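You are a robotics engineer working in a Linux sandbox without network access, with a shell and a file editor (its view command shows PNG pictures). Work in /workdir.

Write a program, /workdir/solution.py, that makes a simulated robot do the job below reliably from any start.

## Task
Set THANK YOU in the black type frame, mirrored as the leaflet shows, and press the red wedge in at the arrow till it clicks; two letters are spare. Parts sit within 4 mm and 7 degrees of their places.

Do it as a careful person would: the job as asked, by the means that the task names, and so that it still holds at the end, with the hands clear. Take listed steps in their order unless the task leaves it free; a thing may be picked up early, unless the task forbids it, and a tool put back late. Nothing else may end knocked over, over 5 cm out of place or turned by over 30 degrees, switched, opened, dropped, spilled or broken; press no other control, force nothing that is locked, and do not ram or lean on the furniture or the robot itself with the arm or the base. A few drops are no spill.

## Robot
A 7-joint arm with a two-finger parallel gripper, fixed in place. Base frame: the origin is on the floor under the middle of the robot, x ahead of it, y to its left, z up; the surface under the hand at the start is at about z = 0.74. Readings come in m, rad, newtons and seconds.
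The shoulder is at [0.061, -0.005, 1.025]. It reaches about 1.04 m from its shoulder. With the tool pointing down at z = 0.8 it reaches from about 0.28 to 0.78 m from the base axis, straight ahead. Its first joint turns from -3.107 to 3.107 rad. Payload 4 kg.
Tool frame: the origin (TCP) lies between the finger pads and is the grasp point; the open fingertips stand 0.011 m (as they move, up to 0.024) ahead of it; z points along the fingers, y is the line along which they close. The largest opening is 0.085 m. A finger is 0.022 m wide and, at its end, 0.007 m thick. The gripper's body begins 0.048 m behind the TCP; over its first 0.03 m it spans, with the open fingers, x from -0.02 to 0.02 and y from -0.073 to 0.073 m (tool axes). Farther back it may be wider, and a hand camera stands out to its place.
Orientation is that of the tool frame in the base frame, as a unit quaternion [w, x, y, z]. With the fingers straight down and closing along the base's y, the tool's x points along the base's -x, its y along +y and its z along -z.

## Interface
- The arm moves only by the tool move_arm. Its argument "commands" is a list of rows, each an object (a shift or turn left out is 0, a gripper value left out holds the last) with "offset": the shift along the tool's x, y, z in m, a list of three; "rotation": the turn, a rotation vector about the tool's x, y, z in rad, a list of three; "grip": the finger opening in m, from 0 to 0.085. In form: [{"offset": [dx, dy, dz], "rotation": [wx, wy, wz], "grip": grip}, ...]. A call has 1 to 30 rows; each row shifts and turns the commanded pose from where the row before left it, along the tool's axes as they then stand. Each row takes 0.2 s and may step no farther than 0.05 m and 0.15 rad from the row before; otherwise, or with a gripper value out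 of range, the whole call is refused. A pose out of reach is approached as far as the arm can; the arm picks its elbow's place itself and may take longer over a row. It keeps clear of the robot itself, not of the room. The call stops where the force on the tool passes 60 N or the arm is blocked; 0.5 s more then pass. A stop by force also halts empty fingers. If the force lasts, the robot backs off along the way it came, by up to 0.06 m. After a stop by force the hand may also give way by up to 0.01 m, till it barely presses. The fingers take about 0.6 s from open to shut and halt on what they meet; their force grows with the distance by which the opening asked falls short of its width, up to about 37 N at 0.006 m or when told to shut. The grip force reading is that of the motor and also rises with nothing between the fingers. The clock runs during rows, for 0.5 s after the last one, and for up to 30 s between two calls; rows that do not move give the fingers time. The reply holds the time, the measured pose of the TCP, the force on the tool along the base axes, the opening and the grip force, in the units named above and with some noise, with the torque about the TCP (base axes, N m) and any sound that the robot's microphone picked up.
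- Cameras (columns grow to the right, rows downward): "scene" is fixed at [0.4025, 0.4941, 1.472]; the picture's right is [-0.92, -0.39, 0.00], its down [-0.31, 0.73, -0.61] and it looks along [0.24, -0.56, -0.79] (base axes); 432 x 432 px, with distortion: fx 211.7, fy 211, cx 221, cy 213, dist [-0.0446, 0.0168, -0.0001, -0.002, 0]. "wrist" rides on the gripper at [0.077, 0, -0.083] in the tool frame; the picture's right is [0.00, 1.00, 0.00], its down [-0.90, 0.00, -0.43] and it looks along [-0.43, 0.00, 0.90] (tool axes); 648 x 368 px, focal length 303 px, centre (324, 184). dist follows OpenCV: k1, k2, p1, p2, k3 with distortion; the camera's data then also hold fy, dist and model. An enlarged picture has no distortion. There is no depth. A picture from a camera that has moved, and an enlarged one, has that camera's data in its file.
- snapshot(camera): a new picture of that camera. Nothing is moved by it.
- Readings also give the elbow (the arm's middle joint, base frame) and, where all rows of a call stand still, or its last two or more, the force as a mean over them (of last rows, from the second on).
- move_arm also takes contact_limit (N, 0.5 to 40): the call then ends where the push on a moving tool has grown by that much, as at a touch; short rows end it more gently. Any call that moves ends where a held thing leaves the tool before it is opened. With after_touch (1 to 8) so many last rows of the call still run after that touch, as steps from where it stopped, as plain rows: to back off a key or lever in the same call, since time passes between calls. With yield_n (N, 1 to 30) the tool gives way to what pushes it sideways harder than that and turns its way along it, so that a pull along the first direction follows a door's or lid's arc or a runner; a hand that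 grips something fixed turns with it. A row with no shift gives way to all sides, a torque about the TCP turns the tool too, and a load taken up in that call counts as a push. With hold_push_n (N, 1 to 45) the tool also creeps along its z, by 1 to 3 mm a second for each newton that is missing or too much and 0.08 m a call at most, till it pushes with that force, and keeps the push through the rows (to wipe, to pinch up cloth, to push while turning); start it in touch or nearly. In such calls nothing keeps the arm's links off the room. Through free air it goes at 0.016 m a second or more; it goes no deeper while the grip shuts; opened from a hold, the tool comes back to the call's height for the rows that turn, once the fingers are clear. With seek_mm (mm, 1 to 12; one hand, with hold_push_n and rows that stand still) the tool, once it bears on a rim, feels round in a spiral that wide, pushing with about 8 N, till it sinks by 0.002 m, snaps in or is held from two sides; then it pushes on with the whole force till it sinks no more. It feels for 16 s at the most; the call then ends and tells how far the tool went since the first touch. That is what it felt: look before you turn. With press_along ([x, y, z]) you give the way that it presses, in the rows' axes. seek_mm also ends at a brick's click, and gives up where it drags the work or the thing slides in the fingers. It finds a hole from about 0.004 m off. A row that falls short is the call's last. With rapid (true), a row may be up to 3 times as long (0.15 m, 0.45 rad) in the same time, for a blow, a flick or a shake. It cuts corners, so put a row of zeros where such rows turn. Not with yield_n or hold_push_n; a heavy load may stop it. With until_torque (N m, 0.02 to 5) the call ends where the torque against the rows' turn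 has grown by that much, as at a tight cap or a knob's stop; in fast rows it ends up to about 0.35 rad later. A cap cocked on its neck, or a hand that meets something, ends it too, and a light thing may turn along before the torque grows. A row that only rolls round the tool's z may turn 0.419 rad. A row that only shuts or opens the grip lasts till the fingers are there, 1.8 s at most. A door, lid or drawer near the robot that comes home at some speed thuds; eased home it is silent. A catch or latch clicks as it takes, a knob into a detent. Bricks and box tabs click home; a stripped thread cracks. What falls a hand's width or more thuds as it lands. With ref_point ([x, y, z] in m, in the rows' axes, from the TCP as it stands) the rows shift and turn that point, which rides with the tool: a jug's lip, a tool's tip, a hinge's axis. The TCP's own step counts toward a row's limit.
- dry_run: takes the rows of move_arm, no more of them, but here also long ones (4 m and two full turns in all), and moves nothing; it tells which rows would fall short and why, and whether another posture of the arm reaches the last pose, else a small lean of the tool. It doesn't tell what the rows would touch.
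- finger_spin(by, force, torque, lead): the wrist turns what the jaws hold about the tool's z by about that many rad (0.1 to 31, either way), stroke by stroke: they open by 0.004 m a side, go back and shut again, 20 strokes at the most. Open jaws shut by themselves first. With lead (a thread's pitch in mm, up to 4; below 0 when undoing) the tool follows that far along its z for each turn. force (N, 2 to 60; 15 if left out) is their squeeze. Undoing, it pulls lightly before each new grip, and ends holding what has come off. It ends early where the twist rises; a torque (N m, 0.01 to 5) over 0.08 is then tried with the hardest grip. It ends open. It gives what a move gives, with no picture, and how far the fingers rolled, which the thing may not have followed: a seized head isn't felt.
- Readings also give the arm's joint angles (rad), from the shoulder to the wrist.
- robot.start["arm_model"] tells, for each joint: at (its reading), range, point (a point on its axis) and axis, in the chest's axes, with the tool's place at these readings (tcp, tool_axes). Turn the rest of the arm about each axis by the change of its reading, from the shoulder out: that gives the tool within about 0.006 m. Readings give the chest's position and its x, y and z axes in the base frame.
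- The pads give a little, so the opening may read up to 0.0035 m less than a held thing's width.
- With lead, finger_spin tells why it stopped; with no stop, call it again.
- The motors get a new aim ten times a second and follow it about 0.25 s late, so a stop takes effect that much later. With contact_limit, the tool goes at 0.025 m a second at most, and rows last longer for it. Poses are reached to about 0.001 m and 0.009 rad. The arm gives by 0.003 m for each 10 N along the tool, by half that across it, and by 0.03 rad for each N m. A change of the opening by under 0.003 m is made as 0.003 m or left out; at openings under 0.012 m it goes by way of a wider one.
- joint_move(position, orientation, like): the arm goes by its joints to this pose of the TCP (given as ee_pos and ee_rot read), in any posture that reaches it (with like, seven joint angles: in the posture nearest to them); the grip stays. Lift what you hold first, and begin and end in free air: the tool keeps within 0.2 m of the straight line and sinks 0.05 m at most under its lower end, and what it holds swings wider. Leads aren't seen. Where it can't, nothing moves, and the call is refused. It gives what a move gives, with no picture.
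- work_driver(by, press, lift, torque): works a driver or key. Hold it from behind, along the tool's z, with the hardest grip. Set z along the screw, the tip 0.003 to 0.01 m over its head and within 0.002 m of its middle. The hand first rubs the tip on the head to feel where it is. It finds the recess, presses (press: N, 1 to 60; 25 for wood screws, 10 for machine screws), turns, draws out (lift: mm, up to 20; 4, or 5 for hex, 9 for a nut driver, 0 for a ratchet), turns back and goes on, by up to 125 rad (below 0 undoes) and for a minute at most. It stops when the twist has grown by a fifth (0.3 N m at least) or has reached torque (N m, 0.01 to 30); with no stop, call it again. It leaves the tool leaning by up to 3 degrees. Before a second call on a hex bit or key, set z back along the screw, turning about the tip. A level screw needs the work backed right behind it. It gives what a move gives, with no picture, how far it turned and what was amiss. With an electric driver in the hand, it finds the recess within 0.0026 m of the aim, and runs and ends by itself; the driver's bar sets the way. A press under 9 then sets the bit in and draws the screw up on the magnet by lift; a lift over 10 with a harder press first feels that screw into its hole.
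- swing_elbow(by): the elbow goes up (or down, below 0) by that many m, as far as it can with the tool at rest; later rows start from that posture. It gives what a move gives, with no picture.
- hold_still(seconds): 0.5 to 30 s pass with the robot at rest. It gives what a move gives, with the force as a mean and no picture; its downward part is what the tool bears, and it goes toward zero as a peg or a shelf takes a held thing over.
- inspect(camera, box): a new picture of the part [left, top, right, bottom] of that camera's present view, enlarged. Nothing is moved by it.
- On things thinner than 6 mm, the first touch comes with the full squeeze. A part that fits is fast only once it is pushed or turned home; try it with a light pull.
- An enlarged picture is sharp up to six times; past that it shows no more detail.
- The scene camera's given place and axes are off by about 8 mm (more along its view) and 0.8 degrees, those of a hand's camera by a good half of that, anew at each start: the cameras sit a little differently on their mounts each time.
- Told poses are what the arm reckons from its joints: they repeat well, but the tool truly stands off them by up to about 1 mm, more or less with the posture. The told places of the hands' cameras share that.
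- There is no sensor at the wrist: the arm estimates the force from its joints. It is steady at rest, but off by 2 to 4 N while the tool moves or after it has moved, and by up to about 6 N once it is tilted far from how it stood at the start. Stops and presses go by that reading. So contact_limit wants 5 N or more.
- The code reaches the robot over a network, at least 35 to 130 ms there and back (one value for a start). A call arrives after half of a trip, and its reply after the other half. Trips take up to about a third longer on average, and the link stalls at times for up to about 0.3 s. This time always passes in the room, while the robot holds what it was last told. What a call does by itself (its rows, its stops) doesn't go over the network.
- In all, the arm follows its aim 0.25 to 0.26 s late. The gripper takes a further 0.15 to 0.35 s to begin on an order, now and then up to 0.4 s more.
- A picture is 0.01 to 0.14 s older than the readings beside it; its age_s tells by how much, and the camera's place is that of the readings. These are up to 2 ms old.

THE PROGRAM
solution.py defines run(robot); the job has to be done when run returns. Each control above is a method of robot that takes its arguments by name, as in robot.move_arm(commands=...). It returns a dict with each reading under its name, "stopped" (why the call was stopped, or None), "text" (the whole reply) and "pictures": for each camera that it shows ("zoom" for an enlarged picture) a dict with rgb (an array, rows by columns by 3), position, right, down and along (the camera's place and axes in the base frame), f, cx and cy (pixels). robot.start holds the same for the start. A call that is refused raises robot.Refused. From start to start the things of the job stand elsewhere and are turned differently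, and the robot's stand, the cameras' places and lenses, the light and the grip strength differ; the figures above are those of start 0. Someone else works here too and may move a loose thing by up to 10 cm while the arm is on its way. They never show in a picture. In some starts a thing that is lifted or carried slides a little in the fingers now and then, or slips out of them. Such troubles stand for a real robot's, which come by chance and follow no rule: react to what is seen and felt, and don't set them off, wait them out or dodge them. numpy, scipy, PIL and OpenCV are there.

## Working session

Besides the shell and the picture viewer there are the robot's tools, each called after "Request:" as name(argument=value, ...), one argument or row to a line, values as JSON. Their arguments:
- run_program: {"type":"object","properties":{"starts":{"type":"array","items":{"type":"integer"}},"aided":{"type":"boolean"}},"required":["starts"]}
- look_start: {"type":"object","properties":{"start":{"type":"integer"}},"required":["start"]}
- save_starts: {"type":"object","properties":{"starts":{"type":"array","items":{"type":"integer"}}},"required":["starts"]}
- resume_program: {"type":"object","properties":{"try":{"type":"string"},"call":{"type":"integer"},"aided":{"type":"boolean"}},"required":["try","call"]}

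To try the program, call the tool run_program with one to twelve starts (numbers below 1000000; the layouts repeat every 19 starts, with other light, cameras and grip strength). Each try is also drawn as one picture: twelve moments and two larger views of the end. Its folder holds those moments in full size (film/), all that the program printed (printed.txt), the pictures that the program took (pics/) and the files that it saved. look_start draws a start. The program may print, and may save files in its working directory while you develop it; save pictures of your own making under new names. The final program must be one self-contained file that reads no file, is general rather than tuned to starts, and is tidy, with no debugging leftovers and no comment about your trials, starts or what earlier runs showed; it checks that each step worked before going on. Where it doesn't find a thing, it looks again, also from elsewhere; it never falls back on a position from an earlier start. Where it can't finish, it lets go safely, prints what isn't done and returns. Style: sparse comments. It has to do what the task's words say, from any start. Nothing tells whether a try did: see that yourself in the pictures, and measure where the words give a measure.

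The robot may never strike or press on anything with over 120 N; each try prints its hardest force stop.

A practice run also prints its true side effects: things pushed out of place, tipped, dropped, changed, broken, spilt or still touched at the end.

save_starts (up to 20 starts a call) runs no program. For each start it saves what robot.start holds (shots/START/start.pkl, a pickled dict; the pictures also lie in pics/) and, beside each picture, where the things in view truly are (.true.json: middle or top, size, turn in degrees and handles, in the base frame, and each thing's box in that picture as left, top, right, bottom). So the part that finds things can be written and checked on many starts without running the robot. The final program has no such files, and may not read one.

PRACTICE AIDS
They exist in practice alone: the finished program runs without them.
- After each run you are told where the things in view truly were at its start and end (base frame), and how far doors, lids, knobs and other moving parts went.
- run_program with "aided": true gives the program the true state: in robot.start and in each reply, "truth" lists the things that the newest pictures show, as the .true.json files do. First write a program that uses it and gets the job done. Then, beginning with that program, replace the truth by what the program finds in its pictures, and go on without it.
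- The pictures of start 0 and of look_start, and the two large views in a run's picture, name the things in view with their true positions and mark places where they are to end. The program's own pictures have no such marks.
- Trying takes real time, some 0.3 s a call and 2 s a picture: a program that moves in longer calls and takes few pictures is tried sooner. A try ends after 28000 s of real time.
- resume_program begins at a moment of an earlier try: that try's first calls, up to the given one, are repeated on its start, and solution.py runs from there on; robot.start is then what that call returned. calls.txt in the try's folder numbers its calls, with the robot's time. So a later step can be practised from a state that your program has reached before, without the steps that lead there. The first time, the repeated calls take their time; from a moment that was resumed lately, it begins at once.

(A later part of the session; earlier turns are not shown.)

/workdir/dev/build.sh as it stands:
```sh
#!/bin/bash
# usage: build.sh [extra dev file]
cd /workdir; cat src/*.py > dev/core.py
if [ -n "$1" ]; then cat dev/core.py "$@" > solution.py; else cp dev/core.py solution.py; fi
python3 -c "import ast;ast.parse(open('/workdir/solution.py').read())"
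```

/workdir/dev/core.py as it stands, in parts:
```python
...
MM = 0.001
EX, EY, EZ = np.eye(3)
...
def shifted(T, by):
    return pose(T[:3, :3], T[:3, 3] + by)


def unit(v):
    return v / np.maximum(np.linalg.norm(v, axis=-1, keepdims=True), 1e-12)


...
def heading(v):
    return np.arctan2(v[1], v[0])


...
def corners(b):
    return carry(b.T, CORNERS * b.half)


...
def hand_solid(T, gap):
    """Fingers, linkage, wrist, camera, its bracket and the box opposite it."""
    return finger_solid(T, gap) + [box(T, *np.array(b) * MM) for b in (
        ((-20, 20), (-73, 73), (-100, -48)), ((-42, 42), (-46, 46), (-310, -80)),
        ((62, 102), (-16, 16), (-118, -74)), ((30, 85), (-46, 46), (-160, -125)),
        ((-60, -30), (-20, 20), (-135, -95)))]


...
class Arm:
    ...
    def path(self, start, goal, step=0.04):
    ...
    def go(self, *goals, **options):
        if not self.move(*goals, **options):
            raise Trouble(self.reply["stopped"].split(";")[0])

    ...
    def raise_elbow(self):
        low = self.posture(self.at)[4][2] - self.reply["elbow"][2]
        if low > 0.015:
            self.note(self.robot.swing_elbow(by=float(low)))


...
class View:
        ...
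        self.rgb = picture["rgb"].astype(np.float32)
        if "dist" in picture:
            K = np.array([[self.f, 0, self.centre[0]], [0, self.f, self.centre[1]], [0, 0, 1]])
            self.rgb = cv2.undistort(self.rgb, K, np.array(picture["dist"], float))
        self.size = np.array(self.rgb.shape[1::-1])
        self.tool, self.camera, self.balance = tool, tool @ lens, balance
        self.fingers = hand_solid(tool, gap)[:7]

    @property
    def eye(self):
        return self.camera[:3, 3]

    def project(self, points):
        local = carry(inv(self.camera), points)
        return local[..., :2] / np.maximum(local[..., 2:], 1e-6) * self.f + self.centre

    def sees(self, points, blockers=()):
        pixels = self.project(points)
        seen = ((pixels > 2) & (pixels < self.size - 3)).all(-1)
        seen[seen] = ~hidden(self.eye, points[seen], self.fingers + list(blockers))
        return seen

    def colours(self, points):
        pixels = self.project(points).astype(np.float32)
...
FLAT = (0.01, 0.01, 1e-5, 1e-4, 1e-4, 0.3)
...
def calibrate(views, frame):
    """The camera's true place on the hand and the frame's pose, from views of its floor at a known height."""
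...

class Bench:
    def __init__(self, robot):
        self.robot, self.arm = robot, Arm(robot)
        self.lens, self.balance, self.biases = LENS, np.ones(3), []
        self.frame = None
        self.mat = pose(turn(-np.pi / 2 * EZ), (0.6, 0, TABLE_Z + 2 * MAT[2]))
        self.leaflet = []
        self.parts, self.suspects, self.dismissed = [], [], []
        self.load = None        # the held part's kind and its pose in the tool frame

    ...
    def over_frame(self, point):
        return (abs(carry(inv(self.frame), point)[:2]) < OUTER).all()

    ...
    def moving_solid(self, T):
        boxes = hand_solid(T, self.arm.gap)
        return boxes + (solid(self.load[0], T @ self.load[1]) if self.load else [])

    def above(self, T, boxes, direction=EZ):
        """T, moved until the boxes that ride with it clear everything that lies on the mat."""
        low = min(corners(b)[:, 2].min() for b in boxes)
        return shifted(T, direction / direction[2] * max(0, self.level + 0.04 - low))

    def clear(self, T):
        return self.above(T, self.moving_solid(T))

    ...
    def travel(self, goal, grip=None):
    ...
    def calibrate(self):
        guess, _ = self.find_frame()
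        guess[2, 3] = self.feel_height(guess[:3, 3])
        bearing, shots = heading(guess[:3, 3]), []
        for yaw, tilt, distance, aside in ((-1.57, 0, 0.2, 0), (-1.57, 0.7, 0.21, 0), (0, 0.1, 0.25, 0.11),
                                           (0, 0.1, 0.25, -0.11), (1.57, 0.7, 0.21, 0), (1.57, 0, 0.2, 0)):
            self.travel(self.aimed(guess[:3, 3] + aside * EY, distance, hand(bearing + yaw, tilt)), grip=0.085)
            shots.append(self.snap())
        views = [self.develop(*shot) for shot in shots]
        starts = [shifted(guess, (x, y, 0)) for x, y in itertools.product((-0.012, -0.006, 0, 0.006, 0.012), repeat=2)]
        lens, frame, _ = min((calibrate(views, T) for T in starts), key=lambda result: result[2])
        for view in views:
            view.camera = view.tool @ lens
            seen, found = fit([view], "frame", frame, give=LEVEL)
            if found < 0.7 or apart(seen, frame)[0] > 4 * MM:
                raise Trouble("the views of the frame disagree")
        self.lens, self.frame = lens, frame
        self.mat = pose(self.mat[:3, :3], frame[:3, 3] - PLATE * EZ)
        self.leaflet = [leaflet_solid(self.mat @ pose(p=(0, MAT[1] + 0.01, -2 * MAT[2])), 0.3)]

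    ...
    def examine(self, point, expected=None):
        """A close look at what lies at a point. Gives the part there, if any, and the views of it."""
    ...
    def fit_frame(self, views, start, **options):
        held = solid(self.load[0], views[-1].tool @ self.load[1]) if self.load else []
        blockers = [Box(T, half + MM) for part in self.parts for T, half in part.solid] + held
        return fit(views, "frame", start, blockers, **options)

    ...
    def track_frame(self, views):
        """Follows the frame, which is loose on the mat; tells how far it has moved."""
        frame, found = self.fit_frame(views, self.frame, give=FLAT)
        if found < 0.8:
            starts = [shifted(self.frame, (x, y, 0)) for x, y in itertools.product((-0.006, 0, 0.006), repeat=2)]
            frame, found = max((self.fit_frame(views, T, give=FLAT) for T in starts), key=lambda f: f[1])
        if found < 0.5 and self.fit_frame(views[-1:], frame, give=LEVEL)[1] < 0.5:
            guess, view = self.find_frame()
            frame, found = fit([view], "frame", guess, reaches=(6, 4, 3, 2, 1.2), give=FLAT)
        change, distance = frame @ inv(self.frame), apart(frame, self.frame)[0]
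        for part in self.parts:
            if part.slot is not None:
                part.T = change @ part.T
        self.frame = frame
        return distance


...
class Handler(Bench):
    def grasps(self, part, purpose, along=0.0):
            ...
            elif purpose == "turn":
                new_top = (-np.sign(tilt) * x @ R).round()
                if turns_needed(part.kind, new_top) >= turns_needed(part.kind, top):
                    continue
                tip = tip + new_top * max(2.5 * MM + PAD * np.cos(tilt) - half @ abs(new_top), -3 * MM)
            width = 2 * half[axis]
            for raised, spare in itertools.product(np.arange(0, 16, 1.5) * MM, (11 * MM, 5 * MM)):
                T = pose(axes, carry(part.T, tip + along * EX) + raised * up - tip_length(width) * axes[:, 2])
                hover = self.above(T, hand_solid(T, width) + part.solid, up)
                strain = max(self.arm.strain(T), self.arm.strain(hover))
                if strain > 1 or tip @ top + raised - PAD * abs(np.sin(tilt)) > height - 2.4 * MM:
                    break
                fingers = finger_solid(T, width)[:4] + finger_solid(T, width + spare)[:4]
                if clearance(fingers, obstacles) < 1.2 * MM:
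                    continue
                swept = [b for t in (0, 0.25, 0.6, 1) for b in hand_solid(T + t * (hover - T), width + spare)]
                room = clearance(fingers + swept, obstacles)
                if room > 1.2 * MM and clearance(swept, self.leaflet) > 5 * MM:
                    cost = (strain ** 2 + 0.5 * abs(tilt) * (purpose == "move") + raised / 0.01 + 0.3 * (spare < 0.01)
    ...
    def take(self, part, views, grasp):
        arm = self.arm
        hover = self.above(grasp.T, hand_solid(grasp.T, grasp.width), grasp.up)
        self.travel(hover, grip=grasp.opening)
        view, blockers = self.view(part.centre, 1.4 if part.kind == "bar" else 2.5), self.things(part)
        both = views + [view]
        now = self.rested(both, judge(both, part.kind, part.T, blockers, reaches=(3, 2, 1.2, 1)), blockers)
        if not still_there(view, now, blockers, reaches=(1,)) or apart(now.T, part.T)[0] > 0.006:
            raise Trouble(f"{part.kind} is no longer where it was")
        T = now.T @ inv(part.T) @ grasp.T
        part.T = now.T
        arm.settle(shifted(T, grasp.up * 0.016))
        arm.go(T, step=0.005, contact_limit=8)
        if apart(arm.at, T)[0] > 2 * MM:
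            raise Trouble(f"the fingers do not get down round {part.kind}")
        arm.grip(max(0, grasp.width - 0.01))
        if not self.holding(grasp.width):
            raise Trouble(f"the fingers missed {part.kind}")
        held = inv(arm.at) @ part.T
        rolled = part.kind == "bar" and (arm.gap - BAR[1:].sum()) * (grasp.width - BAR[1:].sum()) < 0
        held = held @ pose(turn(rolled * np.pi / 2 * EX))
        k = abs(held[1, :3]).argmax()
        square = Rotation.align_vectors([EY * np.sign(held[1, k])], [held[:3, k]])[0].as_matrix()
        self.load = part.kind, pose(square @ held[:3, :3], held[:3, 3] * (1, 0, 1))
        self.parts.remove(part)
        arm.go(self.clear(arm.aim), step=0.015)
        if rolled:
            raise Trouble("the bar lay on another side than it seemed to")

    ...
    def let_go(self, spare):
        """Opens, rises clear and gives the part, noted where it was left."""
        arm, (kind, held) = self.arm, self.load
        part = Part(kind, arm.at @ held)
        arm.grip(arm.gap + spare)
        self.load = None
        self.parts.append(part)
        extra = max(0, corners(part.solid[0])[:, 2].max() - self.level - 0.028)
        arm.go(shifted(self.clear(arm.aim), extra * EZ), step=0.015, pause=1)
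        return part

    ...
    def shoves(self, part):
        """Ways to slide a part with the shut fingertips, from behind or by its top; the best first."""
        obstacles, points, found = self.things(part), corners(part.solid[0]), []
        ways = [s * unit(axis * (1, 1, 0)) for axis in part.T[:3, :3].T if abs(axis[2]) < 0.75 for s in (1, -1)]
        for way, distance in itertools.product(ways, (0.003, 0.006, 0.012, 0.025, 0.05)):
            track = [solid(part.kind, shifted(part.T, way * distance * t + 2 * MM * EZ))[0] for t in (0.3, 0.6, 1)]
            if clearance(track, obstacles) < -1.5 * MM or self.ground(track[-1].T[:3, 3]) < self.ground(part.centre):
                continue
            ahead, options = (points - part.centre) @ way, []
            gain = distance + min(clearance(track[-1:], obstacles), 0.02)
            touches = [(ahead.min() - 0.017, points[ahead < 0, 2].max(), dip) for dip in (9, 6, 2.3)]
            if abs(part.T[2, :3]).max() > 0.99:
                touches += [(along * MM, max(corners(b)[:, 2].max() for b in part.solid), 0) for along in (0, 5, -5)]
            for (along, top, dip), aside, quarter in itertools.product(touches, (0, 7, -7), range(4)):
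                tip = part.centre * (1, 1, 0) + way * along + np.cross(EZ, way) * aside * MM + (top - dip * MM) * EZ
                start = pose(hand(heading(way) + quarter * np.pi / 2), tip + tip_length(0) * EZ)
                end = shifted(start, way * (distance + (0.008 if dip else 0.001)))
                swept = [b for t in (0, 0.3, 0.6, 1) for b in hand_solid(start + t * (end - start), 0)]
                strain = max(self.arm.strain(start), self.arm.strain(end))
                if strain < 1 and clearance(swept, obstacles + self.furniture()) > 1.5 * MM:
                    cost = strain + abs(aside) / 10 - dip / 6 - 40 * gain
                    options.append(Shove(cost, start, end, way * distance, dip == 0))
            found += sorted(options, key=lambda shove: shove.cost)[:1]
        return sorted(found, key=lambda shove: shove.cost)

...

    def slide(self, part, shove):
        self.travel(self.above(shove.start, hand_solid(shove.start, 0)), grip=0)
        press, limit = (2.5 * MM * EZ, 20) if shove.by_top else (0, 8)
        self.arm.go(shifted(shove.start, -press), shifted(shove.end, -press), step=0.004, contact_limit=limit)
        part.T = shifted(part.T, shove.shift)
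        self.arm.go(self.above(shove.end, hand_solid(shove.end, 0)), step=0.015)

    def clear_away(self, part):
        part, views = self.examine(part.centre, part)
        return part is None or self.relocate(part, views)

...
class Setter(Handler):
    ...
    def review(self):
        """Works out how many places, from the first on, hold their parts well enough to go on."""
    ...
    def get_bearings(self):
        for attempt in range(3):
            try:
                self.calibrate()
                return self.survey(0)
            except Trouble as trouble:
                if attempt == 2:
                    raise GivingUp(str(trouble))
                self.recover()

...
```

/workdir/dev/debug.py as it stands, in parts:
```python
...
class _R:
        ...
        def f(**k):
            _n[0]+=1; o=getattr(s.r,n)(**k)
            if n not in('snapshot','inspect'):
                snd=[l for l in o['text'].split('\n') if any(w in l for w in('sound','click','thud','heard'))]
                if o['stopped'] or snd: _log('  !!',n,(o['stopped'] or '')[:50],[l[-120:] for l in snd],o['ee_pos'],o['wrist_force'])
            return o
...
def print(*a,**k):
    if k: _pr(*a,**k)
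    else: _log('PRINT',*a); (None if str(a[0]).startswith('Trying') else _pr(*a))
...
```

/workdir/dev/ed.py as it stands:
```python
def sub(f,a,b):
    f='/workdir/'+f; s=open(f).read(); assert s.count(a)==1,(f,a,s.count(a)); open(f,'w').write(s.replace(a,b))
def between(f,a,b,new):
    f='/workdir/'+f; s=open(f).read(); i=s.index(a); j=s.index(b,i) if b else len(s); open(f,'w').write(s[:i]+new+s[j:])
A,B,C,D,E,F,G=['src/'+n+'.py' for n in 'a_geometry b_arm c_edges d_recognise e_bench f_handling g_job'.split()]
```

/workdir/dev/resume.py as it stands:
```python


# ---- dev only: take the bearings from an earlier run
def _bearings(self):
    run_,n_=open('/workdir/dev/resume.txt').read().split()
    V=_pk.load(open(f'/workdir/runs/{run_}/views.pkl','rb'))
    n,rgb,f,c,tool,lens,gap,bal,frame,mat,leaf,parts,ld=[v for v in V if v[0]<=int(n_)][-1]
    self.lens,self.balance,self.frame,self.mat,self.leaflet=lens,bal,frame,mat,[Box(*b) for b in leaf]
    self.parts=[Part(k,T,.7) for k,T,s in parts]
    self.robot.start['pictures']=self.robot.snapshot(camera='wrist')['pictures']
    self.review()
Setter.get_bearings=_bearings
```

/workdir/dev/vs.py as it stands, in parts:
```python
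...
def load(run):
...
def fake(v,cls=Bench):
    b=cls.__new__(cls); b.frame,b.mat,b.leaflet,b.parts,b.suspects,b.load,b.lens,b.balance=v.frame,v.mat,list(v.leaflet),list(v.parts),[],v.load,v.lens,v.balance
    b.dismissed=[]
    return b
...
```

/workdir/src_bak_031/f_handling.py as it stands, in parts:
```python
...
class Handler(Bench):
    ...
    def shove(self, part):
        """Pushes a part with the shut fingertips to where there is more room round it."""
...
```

```bash
cd /workdir; grep -v "  tip" runs/032_start100/log.txt | cut -c1-200
```

```text
[7] review K | N | A | H | T | ba | he | U | O | Y | he | STRAY bar@[ 577.2  -180.08  767.44] top[0 1 0] yaw94 tilt5 s0.83 (7.4s)
[15] examine bar [ 0.58 -0.18  0.77] -> bar@[ 577.35 -180.12  767.54] top[0 1 0] yaw94 tilt5 s0.87 nv3 (1.8s)
[21]   !! move_arm stopped in row 3: the held thing left the tool; th [] [0.573, -0.129, 0.8368] [-0.4, -0.4, -1.8]
[21]   EXC take 'stopped in row 3: the held thing left the tool') [0. 0. 0.] [-0.4, -0.4, -1.8] 5.3 0.1
[21] PRINT Trying again: stopped in row 3: the held thing left the tool
[23] recover  (0.0s)
[27] review K | N | A | H | T | ba d(0.1 1.2 0.0) a0 s0.54 | he | U | O | Y | he | STRAY bar@[ 576.57 -175.87  767.65] top[0 1 0] yaw95 tilt5 s0.84 (8.5s)
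[37] examine bar [ 0.58 -0.18  0.77] -> bar@[ 576.66 -175.69  767.77] top[0 1 0] yaw95 tilt6 s0.89 nv3 (1.7s)
[45] take bar@[ 576.64 -175.66  767.81] top[0 1 0] yaw95 tilt6 s0.89 ang [-85.  47.   0.] w16 o27 gap16.0 strain0.40 (0.2s)
[49]   load CHANGED [-1.81 -0.31  1.48] [ 0.   2.5 -0. ]
[55] put_down bar@[ 489.89 -214.93  810.32] top[1 0 0] yaw-69 tilt1 s0.00 (0.1s)
[60] review K | N | A | H | T | ba | he | U | O | Y | he (4.4s)
[67] examine bar [ 0.49 -0.21  0.81] -> bar@[ 489.9  -215.32  810.12] top[1 0 0] yaw-50 tilt1 s0.72 nv3 (2.0s)
[73] take bar@[ 489.89 -215.34  810.12] top[1 0 0] yaw-13 tilt1 s0.72 ang [  1. -37.   0.] w14 o25 gap13.9 strain0.46 (0.8s)
[82] put_down bar@[ 514.56 -365.12  757.74] top[ 0  0 -1] yaw-120 tilt0 s0.00 (0.1s)
[86] review K | N | A | H | T | ba | he | U | O | Y | he (4.3s)
[92] examine bar [ 0.52 -0.36  0.76] -> bar@[ 514.25 -365.77  758.12] top[0 0 1] yaw-120 tilt0 s0.77 nv3 (2.0s)
[99] take bar@[ 514.24 -365.77  758.12] top[0 0 1] yaw-120 tilt0 s0.77 ang [60.  0.  0.] w14 o25 gap13.9 strain0.00 (0.7s)
[114] review K | N | A | H | T | ba | he | U | O | Y | he | ba d(-0.3 -12.0 -0.0) a1 s0.76 (6.2s)
[121] push_bar  (0.0s)
[125] review K | N | A | H | T | ba | he | U | O | Y | he | ba (5.8s)
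[133] examine wedge [ 0.54 -0.04  0.76] -> wedge@[543.05 -42.93 757.12] top[ 0 -1  0] yaw-164 tilt0 s0.87 nv3 (2.3s)
[143] take wedge@[543.04 -42.98 757.12] top[ 0 -1  0] yaw-164 tilt0 s0.87 ang [106.  45.  -0.] w56 o67 gap55.9 strain0.52 (0.4s)
[152] put_down wedge@[564.48 -64.62 761.22] top[0 0 1] yaw180 tilt0 s0.00 (0.1s)
[157] review K | N | A | H | T | ba | he | U | O | Y | he | ba (5.8s)
[164] examine wedge [ 0.56 -0.07  0.76] -> wedge@[564.23 -64.99 761.12] top[0 0 1] yaw-180 tilt0 s0.74 nv3 (2.1s)
[172] take wedge@[564.22 -64.91 761.12] top[0 0 1] yaw-180 tilt0 s0.74 ang [ 0. -0. -0.] w14 o25 gap13.9 strain0.00 (0.3s)
[186] review K | N | A | H | T | ba | he | U | O | Y | he | ba | we (6.0s)
[191]   !! move_arm  ['heard: snap'] [0.5713, -0.1858, 0.8009] [-8.6, 4.3, 23.3]
[192] press_wedge None (0.0s)
[196] review K | N | A | H | T | ba | he | U | O | Y | he | ba | we (6.2s)
[196] PRINT THANK YOU is set and the wedge has clicked in.
```

```bash
cd /workdir; echo "031_start100 43" > dev/resume.txt; sed -n 40,46p runs/031_start100/calls.txt; head -3 runs/031_start100/calls.txt
```

```text
40 75.8 s move_arm
41 77.8 s move_arm
42 79.0 s move_arm
43 83.4 s move_arm
44 83.5 s inspect
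45 84.0 s snapshot
46 84.8 s move_arm
1 2.6 s move_arm
2 2.7 s snapshot
3 5.4 s move_arm
```

Request:
resume_program(
  try="031_start100",
  call=43,
)

```text
start 100: the program ran to its end; ended at 343 s after 82 calls; force stops 0; side effects: none; picture: runs/033_start100/film.png
truly, at the start (base frame, m): letter t type block middle [0.737, -0.368, 0.762], turned 177.0 degrees; letter h type block middle [0.758, -0.107, 0.762], turned 159.0 degrees; letter a type block middle [0.613, -0.541, 0.762], turned -40.0 degrees; letter n type block middle [0.617, 0.127, 0.762], turned 136.0 degrees; letter k type block middle [0.738, 0.024, 0.762], turned 52.0 degrees; heart type block middle [0.694, -0.071, 0.762], turned -11.0 degrees; letter y type block middle [0.585, 0.017, 0.762], turned 54.0 degrees; letter o type block middle [0.708, -0.513, 0.762], turned 60.0 degrees; letter u type block middle [0.73, 0.078, 0.762], turned 131.0 degrees; heart type block middle [0.741, -0.033, 0.762], turned 58.0 degrees; spacing bar middle [0.436, -0.075, 0.755], turned -127.0 degrees; spacing bar middle [0.434, -0.295, 0.754], turned 60.0 degrees; red locking wedge middle [0.543, -0.043, 0.757], turned 16.0 degrees; black type frame middle [0.615, -0.185, 0.758], turned -90.0 degrees; green project board middle [0.615, -0.185, 0.745], turned -90.0 degrees
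truly, at the end (base frame, m): letter t type block middle [0.737, -0.368, 0.762], turned 177.0 degrees; letter h type block middle [0.758, -0.107, 0.762], turned 159.0 degrees; letter a type block middle [0.613, -0.541, 0.762], turned -40.0 degrees; letter n type block middle [0.617, 0.127, 0.762], turned 136.0 degrees; letter k type block middle [0.649, -0.14, 0.767], turned -90.0 degrees; heart type block middle [0.694, -0.071, 0.762], turned -11.0 degrees; letter y type block middle [0.585, 0.017, 0.762], turned 54.0 degrees; letter o type block middle [0.708, -0.513, 0.762], turned 60.0 degrees; letter u type block middle [0.73, 0.078, 0.762], turned 131.0 degrees; heart type block middle [0.741, -0.033, 0.762], turned 58.0 degrees; spacing bar middle [0.436, -0.075, 0.755], turned -127.0 degrees; spacing bar middle [0.434, -0.295, 0.754], turned 60.0 degrees; red locking wedge middle [0.543, -0.043, 0.757], turned 16.0 degrees; black type frame middle [0.615, -0.185, 0.758], turned -90.0 degrees; green project board middle [0.615, -0.185, 0.745], turned -90.0 degrees; letter v type block middle [0.68, -0.33, 0.762], turned -85.0 degrees
Stopping: 0.4029553508135233 is not a number from -0.4 to 0.4
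Not set: N, A, H, T, bar, heart, U, O, Y, heart, bar, wedge
The wedge has not clicked in.
```

```bash
cd /workdir; grep -v "  tip" runs/033_start100/log.txt | cut -c1-200 | tail -8; cat > /tmp/e4.py <<'EOF'
import sys; sys.path.insert(0,'/workdir/dev')
from ed import *
sub(B,'swing_elbow(by=float(low))','swing_elbow(by=float(min(low, 0.35)))')
sub(G,'''            except Trouble as trouble:
                print(f"Trying again''','''            except (Trouble, self.robot.Refused) as trouble:
                print(f"Trying again''')
EOF
python3 /tmp/e4.py
cat > dev/flat.py <<'EOF'


# ---- dev only: push the stray bar off the wall first
_gb=Setter.get_bearings
def _gb2(self):
    _gb(self)
    bar=[p for p in self.parts if not p.slot and self.over_frame(p.centre)][0]
    bar,_=self.examine(bar.centre,bar)
    sh=[s for s in self.shoves(bar) if s.shift[1]<-0.005 and abs(s.shift[0])<.002]
    self.slide(bar,min(sh,key=lambda s:np.linalg.norm(s.shift)))
    self.review()
Setter.get_bearings=_gb2
EOF
dev/build.sh dev/debug.py dev/resume.py dev/flat.py; echo "030_start100 481" > dev/resume.txt
```

```text
[57] examine None [ 0.79 -0.09  0.75] -> None nv3 (22.5s)
[66] examine None [ 0.79 -0.07  0.75] -> None nv3 (22.6s)
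[75] examine None [ 0.79 -0.18  0.75] -> None nv3 (22.8s)
[80]   EXC survey '0.4029553508135233 is not a number from -0.4 to 0.4 [ 0.11 -0.26 -0.03] [-3.7, 3.3, -1.2] 85.2 0.0
[80] PRINT Stopping: 0.4029553508135233 is not a number from -0.4 to 0.4
[82] recover  (0.0s)
[82] PRINT Not set: N, A, H, T, bar, heart, U, O, Y, heart, bar, wedge
[82] PRINT The wedge has not clicked in.
```

Request:
resume_program(
  try="030_start100",
  call=481,
)

```text
start 100: the program ran to its end; ended at 1991 s after 570 calls; force stops 0; side effects: none; picture: runs/034_start100/film.png
truly, at the start (base frame, m): letter t type block middle [0.737, -0.368, 0.762], turned 177.0 degrees; letter h type block middle [0.758, -0.107, 0.762], turned 159.0 degrees; letter a type block middle [0.613, -0.541, 0.762], turned -40.0 degrees; letter n type block middle [0.617, 0.127, 0.762], turned 136.0 degrees; letter k type block middle [0.738, 0.024, 0.762], turned 52.0 degrees; heart type block middle [0.694, -0.071, 0.762], turned -11.0 degrees; letter y type block middle [0.585, 0.017, 0.762], turned 54.0 degrees; letter o type block middle [0.708, -0.513, 0.762], turned 60.0 degrees; letter u type block middle [0.73, 0.078, 0.762], turned 131.0 degrees; heart type block middle [0.741, -0.033, 0.762], turned 58.0 degrees; spacing bar middle [0.436, -0.075, 0.755], turned -127.0 degrees; spacing bar middle [0.434, -0.295, 0.754], turned 60.0 degrees; red locking wedge middle [0.543, -0.043, 0.757], turned 16.0 degrees; black type frame middle [0.615, -0.185, 0.758], turned -90.0 degrees; green project board middle [0.615, -0.185, 0.745], turned -90.0 degrees
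truly, at the end (base frame, m): letter t type block middle [0.654, -0.247, 0.767], turned -86.0 degrees; letter h type block middle [0.653, -0.223, 0.767], turned -86.0 degrees; letter a type block middle [0.652, -0.199, 0.767], turned -86.0 degrees; letter n type block middle [0.65, -0.175, 0.767], turned 94.0 degrees; letter k type block middle [0.649, -0.151, 0.767], turned -86.0 degrees; heart type block middle [0.605, -0.153, 0.767], turned -86.0 degrees; letter y type block middle [0.609, -0.225, 0.767], turned -86.0 degrees; letter o type block middle [0.608, -0.201, 0.767], turned -86.0 degrees; letter u type block middle [0.606, -0.177, 0.767], turned -86.0 degrees; heart type block middle [0.611, -0.25, 0.767], turned -86.0 degrees; spacing bar middle [0.586, -0.203, 0.763], turned -86.0 degrees; spacing bar middle [0.63, -0.201, 0.763], turned 94.0 degrees; red locking wedge middle [0.57, -0.205, 0.766], turned -86.0 degrees; black type frame middle [0.615, -0.202, 0.758], turned -86.0 degrees; green project board middle [0.615, -0.185, 0.745], turned -90.0 degrees; letter v type block middle [0.68, -0.33, 0.762], turned -85.0 degrees
THANK YOU is set and the wedge has clicked in.
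```

```bash
cd /workdir; grep -v "  tip" runs/034_start100/log.txt | cut -c1-200
```

```text
[7] review K | N | A | H | T | ba | he d(-1.2 -0.0 0.1) a0 s0.70 | U | O | Y | he | STRAY bar@[ 576.95 -180.09  767.29] top[0 1 0] yaw94 tilt5 s0.83 (9.2s)
[15] examine bar [ 0.58 -0.18  0.77] -> bar@[ 577.18 -180.12  767.57] top[0 1 0] yaw94 tilt5 s0.88 nv3 (2.2s)
[18] slide shove bar@[ 577.64 -186.1   767.57] top[0 1 0] yaw94 tilt5 s0.88 shift [ 0.46 -5.98 -0.  ] top False (0.0s)
[22] track_frame moved 9.3 [ 614.15 -194.1 ] -86.43 (0.6s)
[22] review STRAY bar@[ 628.61 -190.82  768.41] top[0 0 1] yaw-86 tilt0 s0.55 | STRAY U@[ 605.8  -177.73  765.61] top[0 0 1] yaw-87 tilt0 s0.70 | STRAY heart@[ 604.54 -153.71  765.84] top[0 0 1] yaw-8
[25] examine heart [ 0.61 -0.25  0.77] -> heart@[ 610.21 -249.84  765.02] top[0 0 1] yaw-86 tilt0 s0.82 nv1 (1.4s)
[27] examine Y [ 0.61 -0.23  0.77] -> Y@[ 608.71 -225.75  765.02] top[0 0 1] yaw-86 tilt0 s0.76 nv1 (1.1s)
[35] examine bar [ 0.63 -0.19  0.77] -> None nv3 (23.6s)
[40] track_frame moved 8.0 [ 614.8  -202.04] -86.40 (0.5s)
[40] review STRAY U@[ 605.95 -177.56  765.08] top[0 0 1] yaw-87 tilt0 s0.72 | STRAY heart@[ 604.71 -153.51  765.3 ] top[0 0 1] yaw-86 tilt0 s0.75 | STRAY O@[ 607.76 -201.77  765.06] top[0 0 1] yaw93 t
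[46] examine bar [ 0.55 -0.19  0.77] -> bar@[ 550.53 -190.26  773.15] top[0 1 0] yaw-114 tilt1 s0.89 nv3 (2.3s)
[53] take bar@[ 550.57 -190.33  773.01] top[0 1 0] yaw-114 tilt0 s0.89 ang [-114.  -37.    1.] w16 o27 gap16.0 strain0.00 (0.2s)
[60] put_down bar@[ 539.51 -334.57  810.6 ] top[1 0 0] yaw55 tilt0 s0.00 (0.1s)
[64] review STRAY U@[ 605.7  -177.71  765.14] top[0 0 1] yaw-87 tilt0 s0.73 | STRAY heart@[ 604.42 -153.6   765.38] top[0 0 1] yaw-86 tilt0 s0.78 | STRAY O@[ 607.52 -201.9   765.11] top[0 0 1] yaw93 t
[66] examine heart [ 0.61 -0.25  0.77] -> heart@[ 610.13 -249.99  765.04] top[0 0 1] yaw-86 tilt0 s0.81 nv1 (1.0s)
[74] take heart@[ 610.26 -249.72  765.04] top[0 0 1] yaw-86 tilt0 s0.81 ang [-86. -17.  -0.] w30 o41 gap29.9 strain0.00 (0.2s)
[80] put_down heart@[ 490.21 -275.27  760.46] top[0 0 1] yaw90 tilt0 s0.00 (0.1s)
[85] review STRAY U@[ 605.45 -177.7   765.19] top[0 0 1] yaw-86 tilt0 s0.71 | STRAY heart@[ 604.01 -153.65  765.47] top[0 0 1] yaw-86 tilt0 s0.77 | STRAY O@[ 607.19 -201.72  765.22] top[0 0 1] yaw94 t
[92] examine None [ 0.63 -0.25  0.77] -> None nv3 (25.8s)
[97] review STRAY U@[ 605.21 -177.59  765.2 ] top[0 0 1] yaw-86 tilt0 s0.72 | STRAY heart@[ 603.74 -153.54  765.46] top[0 0 1] yaw-86 tilt0 s0.77 | STRAY O@[ 606.92 -201.61  765.27] top[0 0 1] yaw94 t
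[99] examine Y [ 0.61 -0.23  0.77] -> Y@[ 608.55 -226.96  765.05] top[0 0 1] yaw-86 tilt0 s0.92 nv1 (1.0s)
[106] take Y@[ 608.75 -226.82  765.05] top[0 0 1] yaw-86 tilt0 s0.92 ang [-86.   0.   0.] w30 o41 gap29.9 strain0.00 (0.2s)
[114] put_down Y@[ 489.75 -215.25  760.16] top[0 0 1] yaw-90 tilt0 s0.00 (0.1s)
[119] review STRAY U@[ 604.15 -177.86  765.19] top[0 0 1] yaw-86 tilt0 s0.71 | STRAY heart@[ 602.19 -153.84  765.47] top[0 0 1] yaw-86 tilt0 s0.76 | STRAY O@[ 605.87 -201.88  765.16] top[0 0 1] yaw94 
[121] examine O [ 0.61 -0.2   0.77] -> O@[ 605.79 -201.67  765.06] top[0 0 1] yaw94 tilt0 s0.87 nv1 (1.2s)
[129] take O@[ 605.89 -201.57  765.07] top[0 0 1] yaw94 tilt0 s0.87 ang [-86. -17.  -0.] w30 o35 gap29.9 strain0.00 (0.2s)
[137] put_down O@[ 489.9  -154.42  760.06] top[0 0 1] yaw60 tilt0 s0.00 (0.1s)
[142] review STRAY U@[ 603.59 -178.31  765.14] top[0 0 1] yaw-87 tilt0 s0.80 | STRAY heart@[ 601.87 -153.83  765.48] top[0 0 1] yaw-86 tilt0 s0.82 | K | N | A | H | T | STRAY bar@[ 630.22 -201.21  762
[144] examine U [ 0.6  -0.18  0.77] -> U@[ 603.39 -178.09  765.07] top[0 0 1] yaw-87 tilt0 s0.90 nv1 (1.0s)
[151] take U@[ 603.51 -177.81  765.07] top[0 0 1] yaw-87 tilt0 s0.90 ang [-87.  -9.   0.] w30 o41 gap29.9 strain0.00 (0.2s)
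[159] put_down U@[614.82 -64.98 760.06] top[0 0 1] yaw-90 tilt0 s0.00 (0.1s)
[164] review STRAY heart@[ 602.24 -153.79  765.37] top[0 0 1] yaw-87 tilt0 s0.84 | K | N | A | H | T | STRAY bar@[ 630.69 -201.    762.07] top[0 1 0] yaw94 tilt0 s0.70 (4.3s)
[172] examine bar [ 0.63 -0.2   0.76] -> bar@[ 629.32 -200.98  762.76] top[0 0 1] yaw94 tilt3 s0.82 nv3 (2.2s)
[174] examine heart [ 0.6  -0.15  0.77] -> heart@[ 601.55 -153.84  765.07] top[0 0 1] yaw-86 tilt0 s0.92 nv1 (0.9s)
[181] take heart@[ 601.43 -153.8   765.08] top[0 0 1] yaw-86 tilt0 s0.92 ang [ 4. -0.  0.] w24 o35 gap24.0 strain0.00 (0.2s)
[188] put_down heart@[564.68  85.2  760.08] top[0 0 1] yaw-90 tilt0 s0.00 (0.1s)
[193] review K | N | A | H | T | ba (3.6s)
[195] examine heart [0.56 0.09 0.76] -> heart@[564.11  85.37 760.12] top[0 0 1] yaw-91 tilt0 s0.90 nv1 (0.9s)
[202] take heart@[564.18  85.51 760.12] top[0 0 1] yaw-91 tilt0 s0.90 ang [-91.   0.  -0.] w30 o41 gap29.9 strain0.00 (0.2s)
[217] review K | N | A | H | T | ba | he (4.0s)
[219] examine U [ 0.61 -0.07  0.76] -> U@[614.56 -64.88 760.12] top[0 0 1] yaw-89 tilt0 s0.90 nv1 (1.0s)
[225] take U@[614.77 -64.7  760.13] top[0 0 1] yaw-89 tilt0 s0.90 ang [-89.   0.  -0.] w30 o41 gap29.9 strain0.00 (0.2s)
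[239] review K | N | A | H | T | ba | he | U (4.9s)
[241] examine O [ 0.49 -0.15  0.76] -> O@[ 489.25 -155.14  760.12] top[0 0 1] yaw60 tilt0 s0.90 nv1 (1.0s)
[247] take O@[ 489.46 -155.09  760.13] top[0 0 1] yaw60 tilt0 s0.90 ang [-120.    0.   -0.] w30 o41 gap29.9 strain0.00 (0.2s)
[260] review K | N | A | H | T | ba | he | U | O (4.6s)
[262] examine Y [ 0.49 -0.21  0.76] -> Y@[ 489.68 -214.88  760.12] top[0 0 1] yaw-91 tilt0 s0.89 nv1 (1.0s)
[268] take Y@[ 489.62 -214.68  760.13] top[0 0 1] yaw-91 tilt0 s0.89 ang [-91.   0.  -0.] w30 o41 gap29.9 strain0.00 (0.2s)
[282] review K | N | A | H | T | ba | he | U | O | Y (5.0s)
[284] examine heart [ 0.49 -0.28  0.76] -> heart@[ 489.87 -275.19  760.12] top[0 0 1] yaw90 tilt0 s0.90 nv1 (1.0s)
[293] take heart@[ 489.85 -275.    760.12] top[0 0 1] yaw90 tilt0 s0.90 ang [-90.   0.  -0.] w30 o41 gap29.9 strain0.00 (0.2s)
[312] review K | N | A | H | T | ba | he | U | O | Y | he (6.0s)
[320] examine bar [ 0.54 -0.34  0.81] -> bar@[ 539.28 -335.12  810.12] top[1 0 0] yaw90 tilt0 s0.68 nv3 (2.5s)
[321]   !! move_arm stopped in row 22: the held thing left the tool; t [] [0.5349, -0.3293, 0.852] [-0.5, 3.3, -0.9]
[321]   EXC take 'stopped in row 22: the held thing left the tool') [0. 0. 0.] [-0.5, 3.3, -0.9] 20.7 0.1
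[321] PRINT Trying again: stopped in row 22: the held thing left the tool
[323] recover  (0.0s)
[328] review K | N | A | H | T | ba | he | U | O | Y | he (5.9s)
[338] examine bar [ 0.53 -0.29  0.76] -> bar@[ 527.68 -292.37  757.12] top[0 1 0] yaw138 tilt0 s0.63 nv3 (12.5s)
[344] take bar@[ 527.77 -292.36  757.12] top[0 1 0] yaw138 tilt0 s0.63 ang [-42.   9.  -0.] w16 o27 gap16.0 strain0.00 (1.1s)
[351] put_down bar@[ 490.45 -275.21  757.23] top[0 1 0] yaw90 tilt0 s0.00 (0.1s)
[356] review K | N | A | H | T | ba | he | U | O | Y | he (5.3s)
[364] examine bar [ 0.49 -0.28  0.76] -> bar@[ 490.09 -274.93  757.12] top[0 1 0] yaw90 tilt0 s0.83 nv3 (2.8s)
[372] take bar@[ 490.15 -274.95  757.11] top[0 1 0] yaw90 tilt0 s0.83 ang [-90. -37.   0.] w16 o27 gap16.0 strain0.00 (1.0s)
[380] put_down bar@[ 539.86 -335.07  810.22] top[-1  0  0] yaw52 tilt0 s0.00 (0.1s)
[384] review K | N | A | H | T | ba | he | U | O | Y | he (5.9s)
[392] examine bar [ 0.54 -0.34  0.81] -> bar@[ 540.24 -335.2   810.12] top[-1  0  0] yaw70 tilt0 s0.74 nv3 (2.6s)
[394]   EXC take 'bar is no longer where it was') [-0.49 -1.22  0.9 ] [-3.6, 2.6, -1.9] 25.2 0.1
[394] PRINT Trying again: bar is no longer where it was
[396] recover  (0.0s)
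[401] review K | N | A | H | T | ba | he | U | O | Y | he (5.3s)
[411] examine bar [ 0.48 -0.28  0.79] -> None nv3 (23.3s)
[419] examine bar [ 0.48 -0.28  0.76] -> bar@[ 481.58 -279.17  756.84] top[0 1 0] yaw120 tilt4 s0.73 nv3 (11.7s)
[426] take bar@[ 481.6  -279.15  756.84] top[0 1 0] yaw120 tilt4 s0.73 ang [-63. -37.  -5.] w16 o27 gap16.0 strain0.57 (0.4s)
[435] put_down bar@[ 539.55 -334.77  810.13] top[-1  0  0] yaw90 tilt0 s0.00 (0.1s)
[439] review K | N | A | H | T | ba | he | U | O | Y | he (5.3s)
[446] examine bar [ 0.54 -0.34  0.81] -> bar@[ 540.34 -333.74  810.12] top[-1  0  0] yaw173 tilt0 s0.72 nv3 (2.5s)
[449]   EXC take 'bar is no longer where it was') [-0.09 -0.03 -0.5 ] [-4.1, -0.1, -1.8] 25.2 0.1
[449] PRINT Trying again: bar is no longer where it was
[451] recover  (0.0s)
[456] review K | N | A | H | T | ba | he | U | O | Y | he (5.3s)
[466] examine bar [ 0.47 -0.33  0.72] -> None nv3 (26.5s)
[473] examine bar [ 0.47 -0.33  0.76] -> bar@[ 471.73 -331.47  758.12] top[0 0 1] yaw178 tilt0 s0.68 nv3 (2.3s)
[481] take bar@[ 471.7  -331.4   758.12] top[0 0 1] yaw178 tilt0 s0.68 ang [-2.  0. -0.] w14 o25 gap13.9 strain0.00 (0.4s)
[495] review K | N | A | H | T | ba | he d(-1.2 -0.2 0.2) a0 s0.74 | U | O | Y | he | ba d(-0.6 -12.8 -0.0) a0 s0.95 (5.6s)
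[501] push_bar  (0.0s)
[505] review K d(-1.2 0.2 -0.1) a0 s0.69 | N | A | H | T | ba | he d(-1.3 -0.0 0.1) a0 s0.72 | U | O | Y | he | ba (5.5s)
[512] examine wedge [ 0.54 -0.04  0.76] -> wedge@[542.84 -42.97 757.12] top[ 0 -1  0] yaw-164 tilt0 s0.86 nv3 (3.0s)
[520] take wedge@[542.94 -42.97 757.12] top[ 0 -1  0] yaw-164 tilt0 s0.86 ang [106.  45.  -0.] w56 o67 gap55.9 strain0.52 (0.4s)
[529] put_down wedge@[565.37 -64.63 761.66] top[0 0 1] yaw180 tilt0 s0.00 (0.1s)
[534] review K | N | A | H | T | ba d(0.3 1.7 0.0) a0 s0.81 | he | U | O | Y | he | ba (5.7s)
[541] examine wedge [ 0.56 -0.07  0.76] -> wedge@[565.42 -64.72 761.12] top[0 0 1] yaw180 tilt0 s0.72 nv3 (2.1s)
[548] take wedge@[565.4  -64.68 761.12] top[0 0 1] yaw180 tilt0 s0.72 ang [-0.  0. -0.] w14 o25 gap13.9 strain0.00 (0.3s)
[562] review K | N | A | H | T | ba | he | U | O | Y | he | ba | we d(-0.2 -0.9 1.2) a3 s0.84 (5.8s)
[565]   !! move_arm  ['heard: snap'] [0.5698, -0.205, 0.8009] [-7.3, 5.3, 22.6]
[566] press_wedge None (0.0s)
[570] review K | N | A | H | T | ba | he | U | O | Y | he | ba | we (5.9s)
[570] PRINT THANK YOU is set and the wedge has clicked in.
```

```bash
cd /workdir; grep "  tip" runs/034_start100/log.txt | head -2; cat dev/t_v.py; cd dev; python3 t_v.py 034_start100 9 23; ls ../v/t.png
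```

```text
[17]      tip [-70.94 -42.41  15.88] err [-3.01 -0.06 -0.08] F [-6.2 -0.6 -0.5]
[209]      tip [-45.55 -10.35  18.5 ] err [-0.48 -0.25 -0.05] F [-3.08 -1.11  1.9 ]
import sys,re; sys.path.insert(0,'/workdir/dev')
from vs import *
run=sys.argv[1]; lo,hi=map(int,sys.argv[2:4])
V=load(run); ims=[]
for n,v in V.items():
    if lo<=n<=hi:
        later=[V[k] for k in V if k>hi][:1] or [v]
        ims.append(draw(v,[(p.kind,p.T) for p in later[0].parts] if len(sys.argv)>4 else [],s=1))
import math
w=2; rows=[np.hstack([cv2.resize(i,(648,368)) for i in (ims[k:k+w]+[np.zeros_like(ims[0])]*w)[:w]]) for k in range(0,len(ims),w)]
cv2.imwrite('/workdir/v/t.png',np.vstack(rows)); print(len(ims))
5
../v/t.png
```

View /workdir/v/t.png

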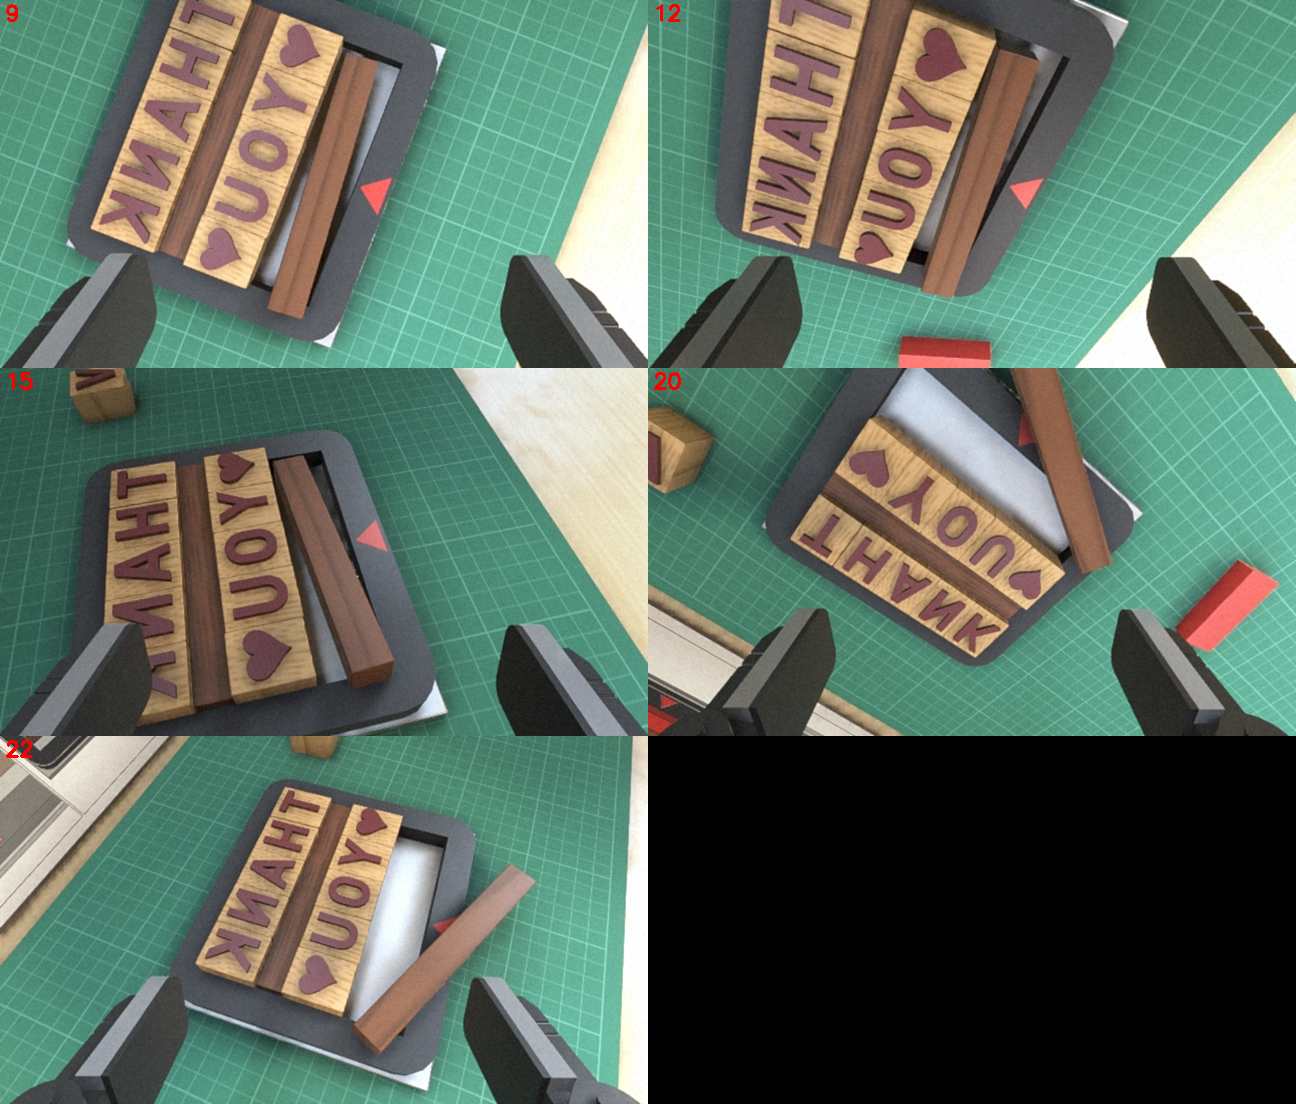

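```bash
cd /workdir; cat > /tmp/e5.py <<'EOF'
import sys; sys.path.insert(0,'/workdir/dev')
from ed import *
between(E,'    def above(self','    def clear(self','''    def above(self, T, boxes, direction=EZ, over=None):
        """T, moved until the boxes that ride with it clear what lies on the mat, and that part however tall."""
        low = min(corners(b)[:, 2].min() for b in boxes)
        height = max(self.level + 0.04, over.top + 0.012 if over else 0)
        return shifted(T, direction / direction[2] * max(0, height - low))

''')
sub(D,'''    @property
    def solid(self):
        return solid(self.kind, self.T)
''','''    @property
    def solid(self):
        return solid(self.kind, self.T)

    @property
    def top(self):
        return max(corners(b)[:, 2].max() for b in self.solid)
''')
sub(F,'''                hover = self.above(T, hand_solid(T, width) + part.solid, up)
''','''                hover = self.above(T, hand_solid(T, width) + part.solid, up)
                hover = self.above(hover, hand_solid(hover, width), up, part)
''')
sub(F,'hand_solid(grasp.T, grasp.width), grasp.up)','hand_solid(grasp.T, grasp.width), grasp.up, part)')
sub(F,'''        extra = max(0, corners(part.solid[0])[:, 2].max() - self.level - 0.028)
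        arm.go(shifted(self.clear(arm.aim), extra * EZ), step=0.015, pause=1)
''','''        arm.go(self.above(arm.aim, self.moving_solid(arm.aim), over=part), step=0.015, pause=1)
''')
sub(F,'''[(along * MM, max(corners(b)[:, 2].max() for b in part.solid), 0) for along in (0, 5, -5)]''','''[(along * MM, part.top, 0) for along in (0, 5, -5)]''')
between(F,'    def slide(self','    def clear_away','''    def slide(self, part, shove):
        self.travel(self.above(shove.start, hand_solid(shove.start, 0), over=part), grip=0)
        press, limit = (2.5 * MM * EZ, 20) if shove.by_top else (0, 8)
        self.arm.go(shifted(shove.start, -press), shifted(shove.end, -press), step=0.004, contact_limit=limit)
        part.T = shifted(part.T, shove.shift)
        eased = shifted(shove.end, (EZ if shove.by_top else -unit(shove.shift)) * 5 * MM)
        self.arm.go(eased, self.above(eased, hand_solid(eased, 0), over=part), step=0.015)

''')
sub(E,'''            starts = [shifted(self.frame, (x, y, 0)) for x, y in itertools.product((-0.006, 0, 0.006), repeat=2)]
            frame, found = max((self.fit_frame(views, T, give=FLAT) for T in starts), key=lambda f: f[1])
''','''            frame, found = max((self.fit_frame(views, T, give=FLAT) for T in round_about(self.frame)),
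                               key=lambda f: f[1])
''')
sub(E,'''        starts = [shifted(guess, (x, y, 0)) for x, y in itertools.product((-0.012, -0.006, 0, 0.006, 0.012), repeat=2)]
        lens, frame, _ = min((calibrate(views, T) for T in starts), key=lambda result: result[2])
''','''        lens, frame, _ = min((calibrate(views, T) for T in round_about(guess)), key=lambda result: result[2])
''')
sub(E,'''class Bench:
''','''def round_about(T):
    return [shifted(T, (x, y, 0)) for x, y in itertools.product(np.arange(-2, 3) * 6 * MM, repeat=2)]


class Bench:
''')
EOF
python3 /tmp/e5.py; dev/build.sh dev/debug.py dev/resume.py
cat > dev/t_trk.py <<'EOF'
from vs import *
V=load('034_start100'); vs=[V[20],V[22]]
b=fake(V[20],Setter)
print(b.frame[:3,3]*1000)
print([ (round(b.fit_frame(vs,b.frame,give=FLAT)[1],2))])
print(b.track_frame(vs),b.frame[:3,3]*1000,np.degrees(heading(b.frame[:3,0])),b.fit_frame(vs,b.frame,give=FLAT)[1])
EOF
cd dev; python3 t_trk.py
```

```text
[ 614.68 -184.79  755.02]
[np.float64(0.43)]
0.009329974886513923 [ 614.15 -194.1   755.02] -86.43201991060336 0.5028420693212903
```

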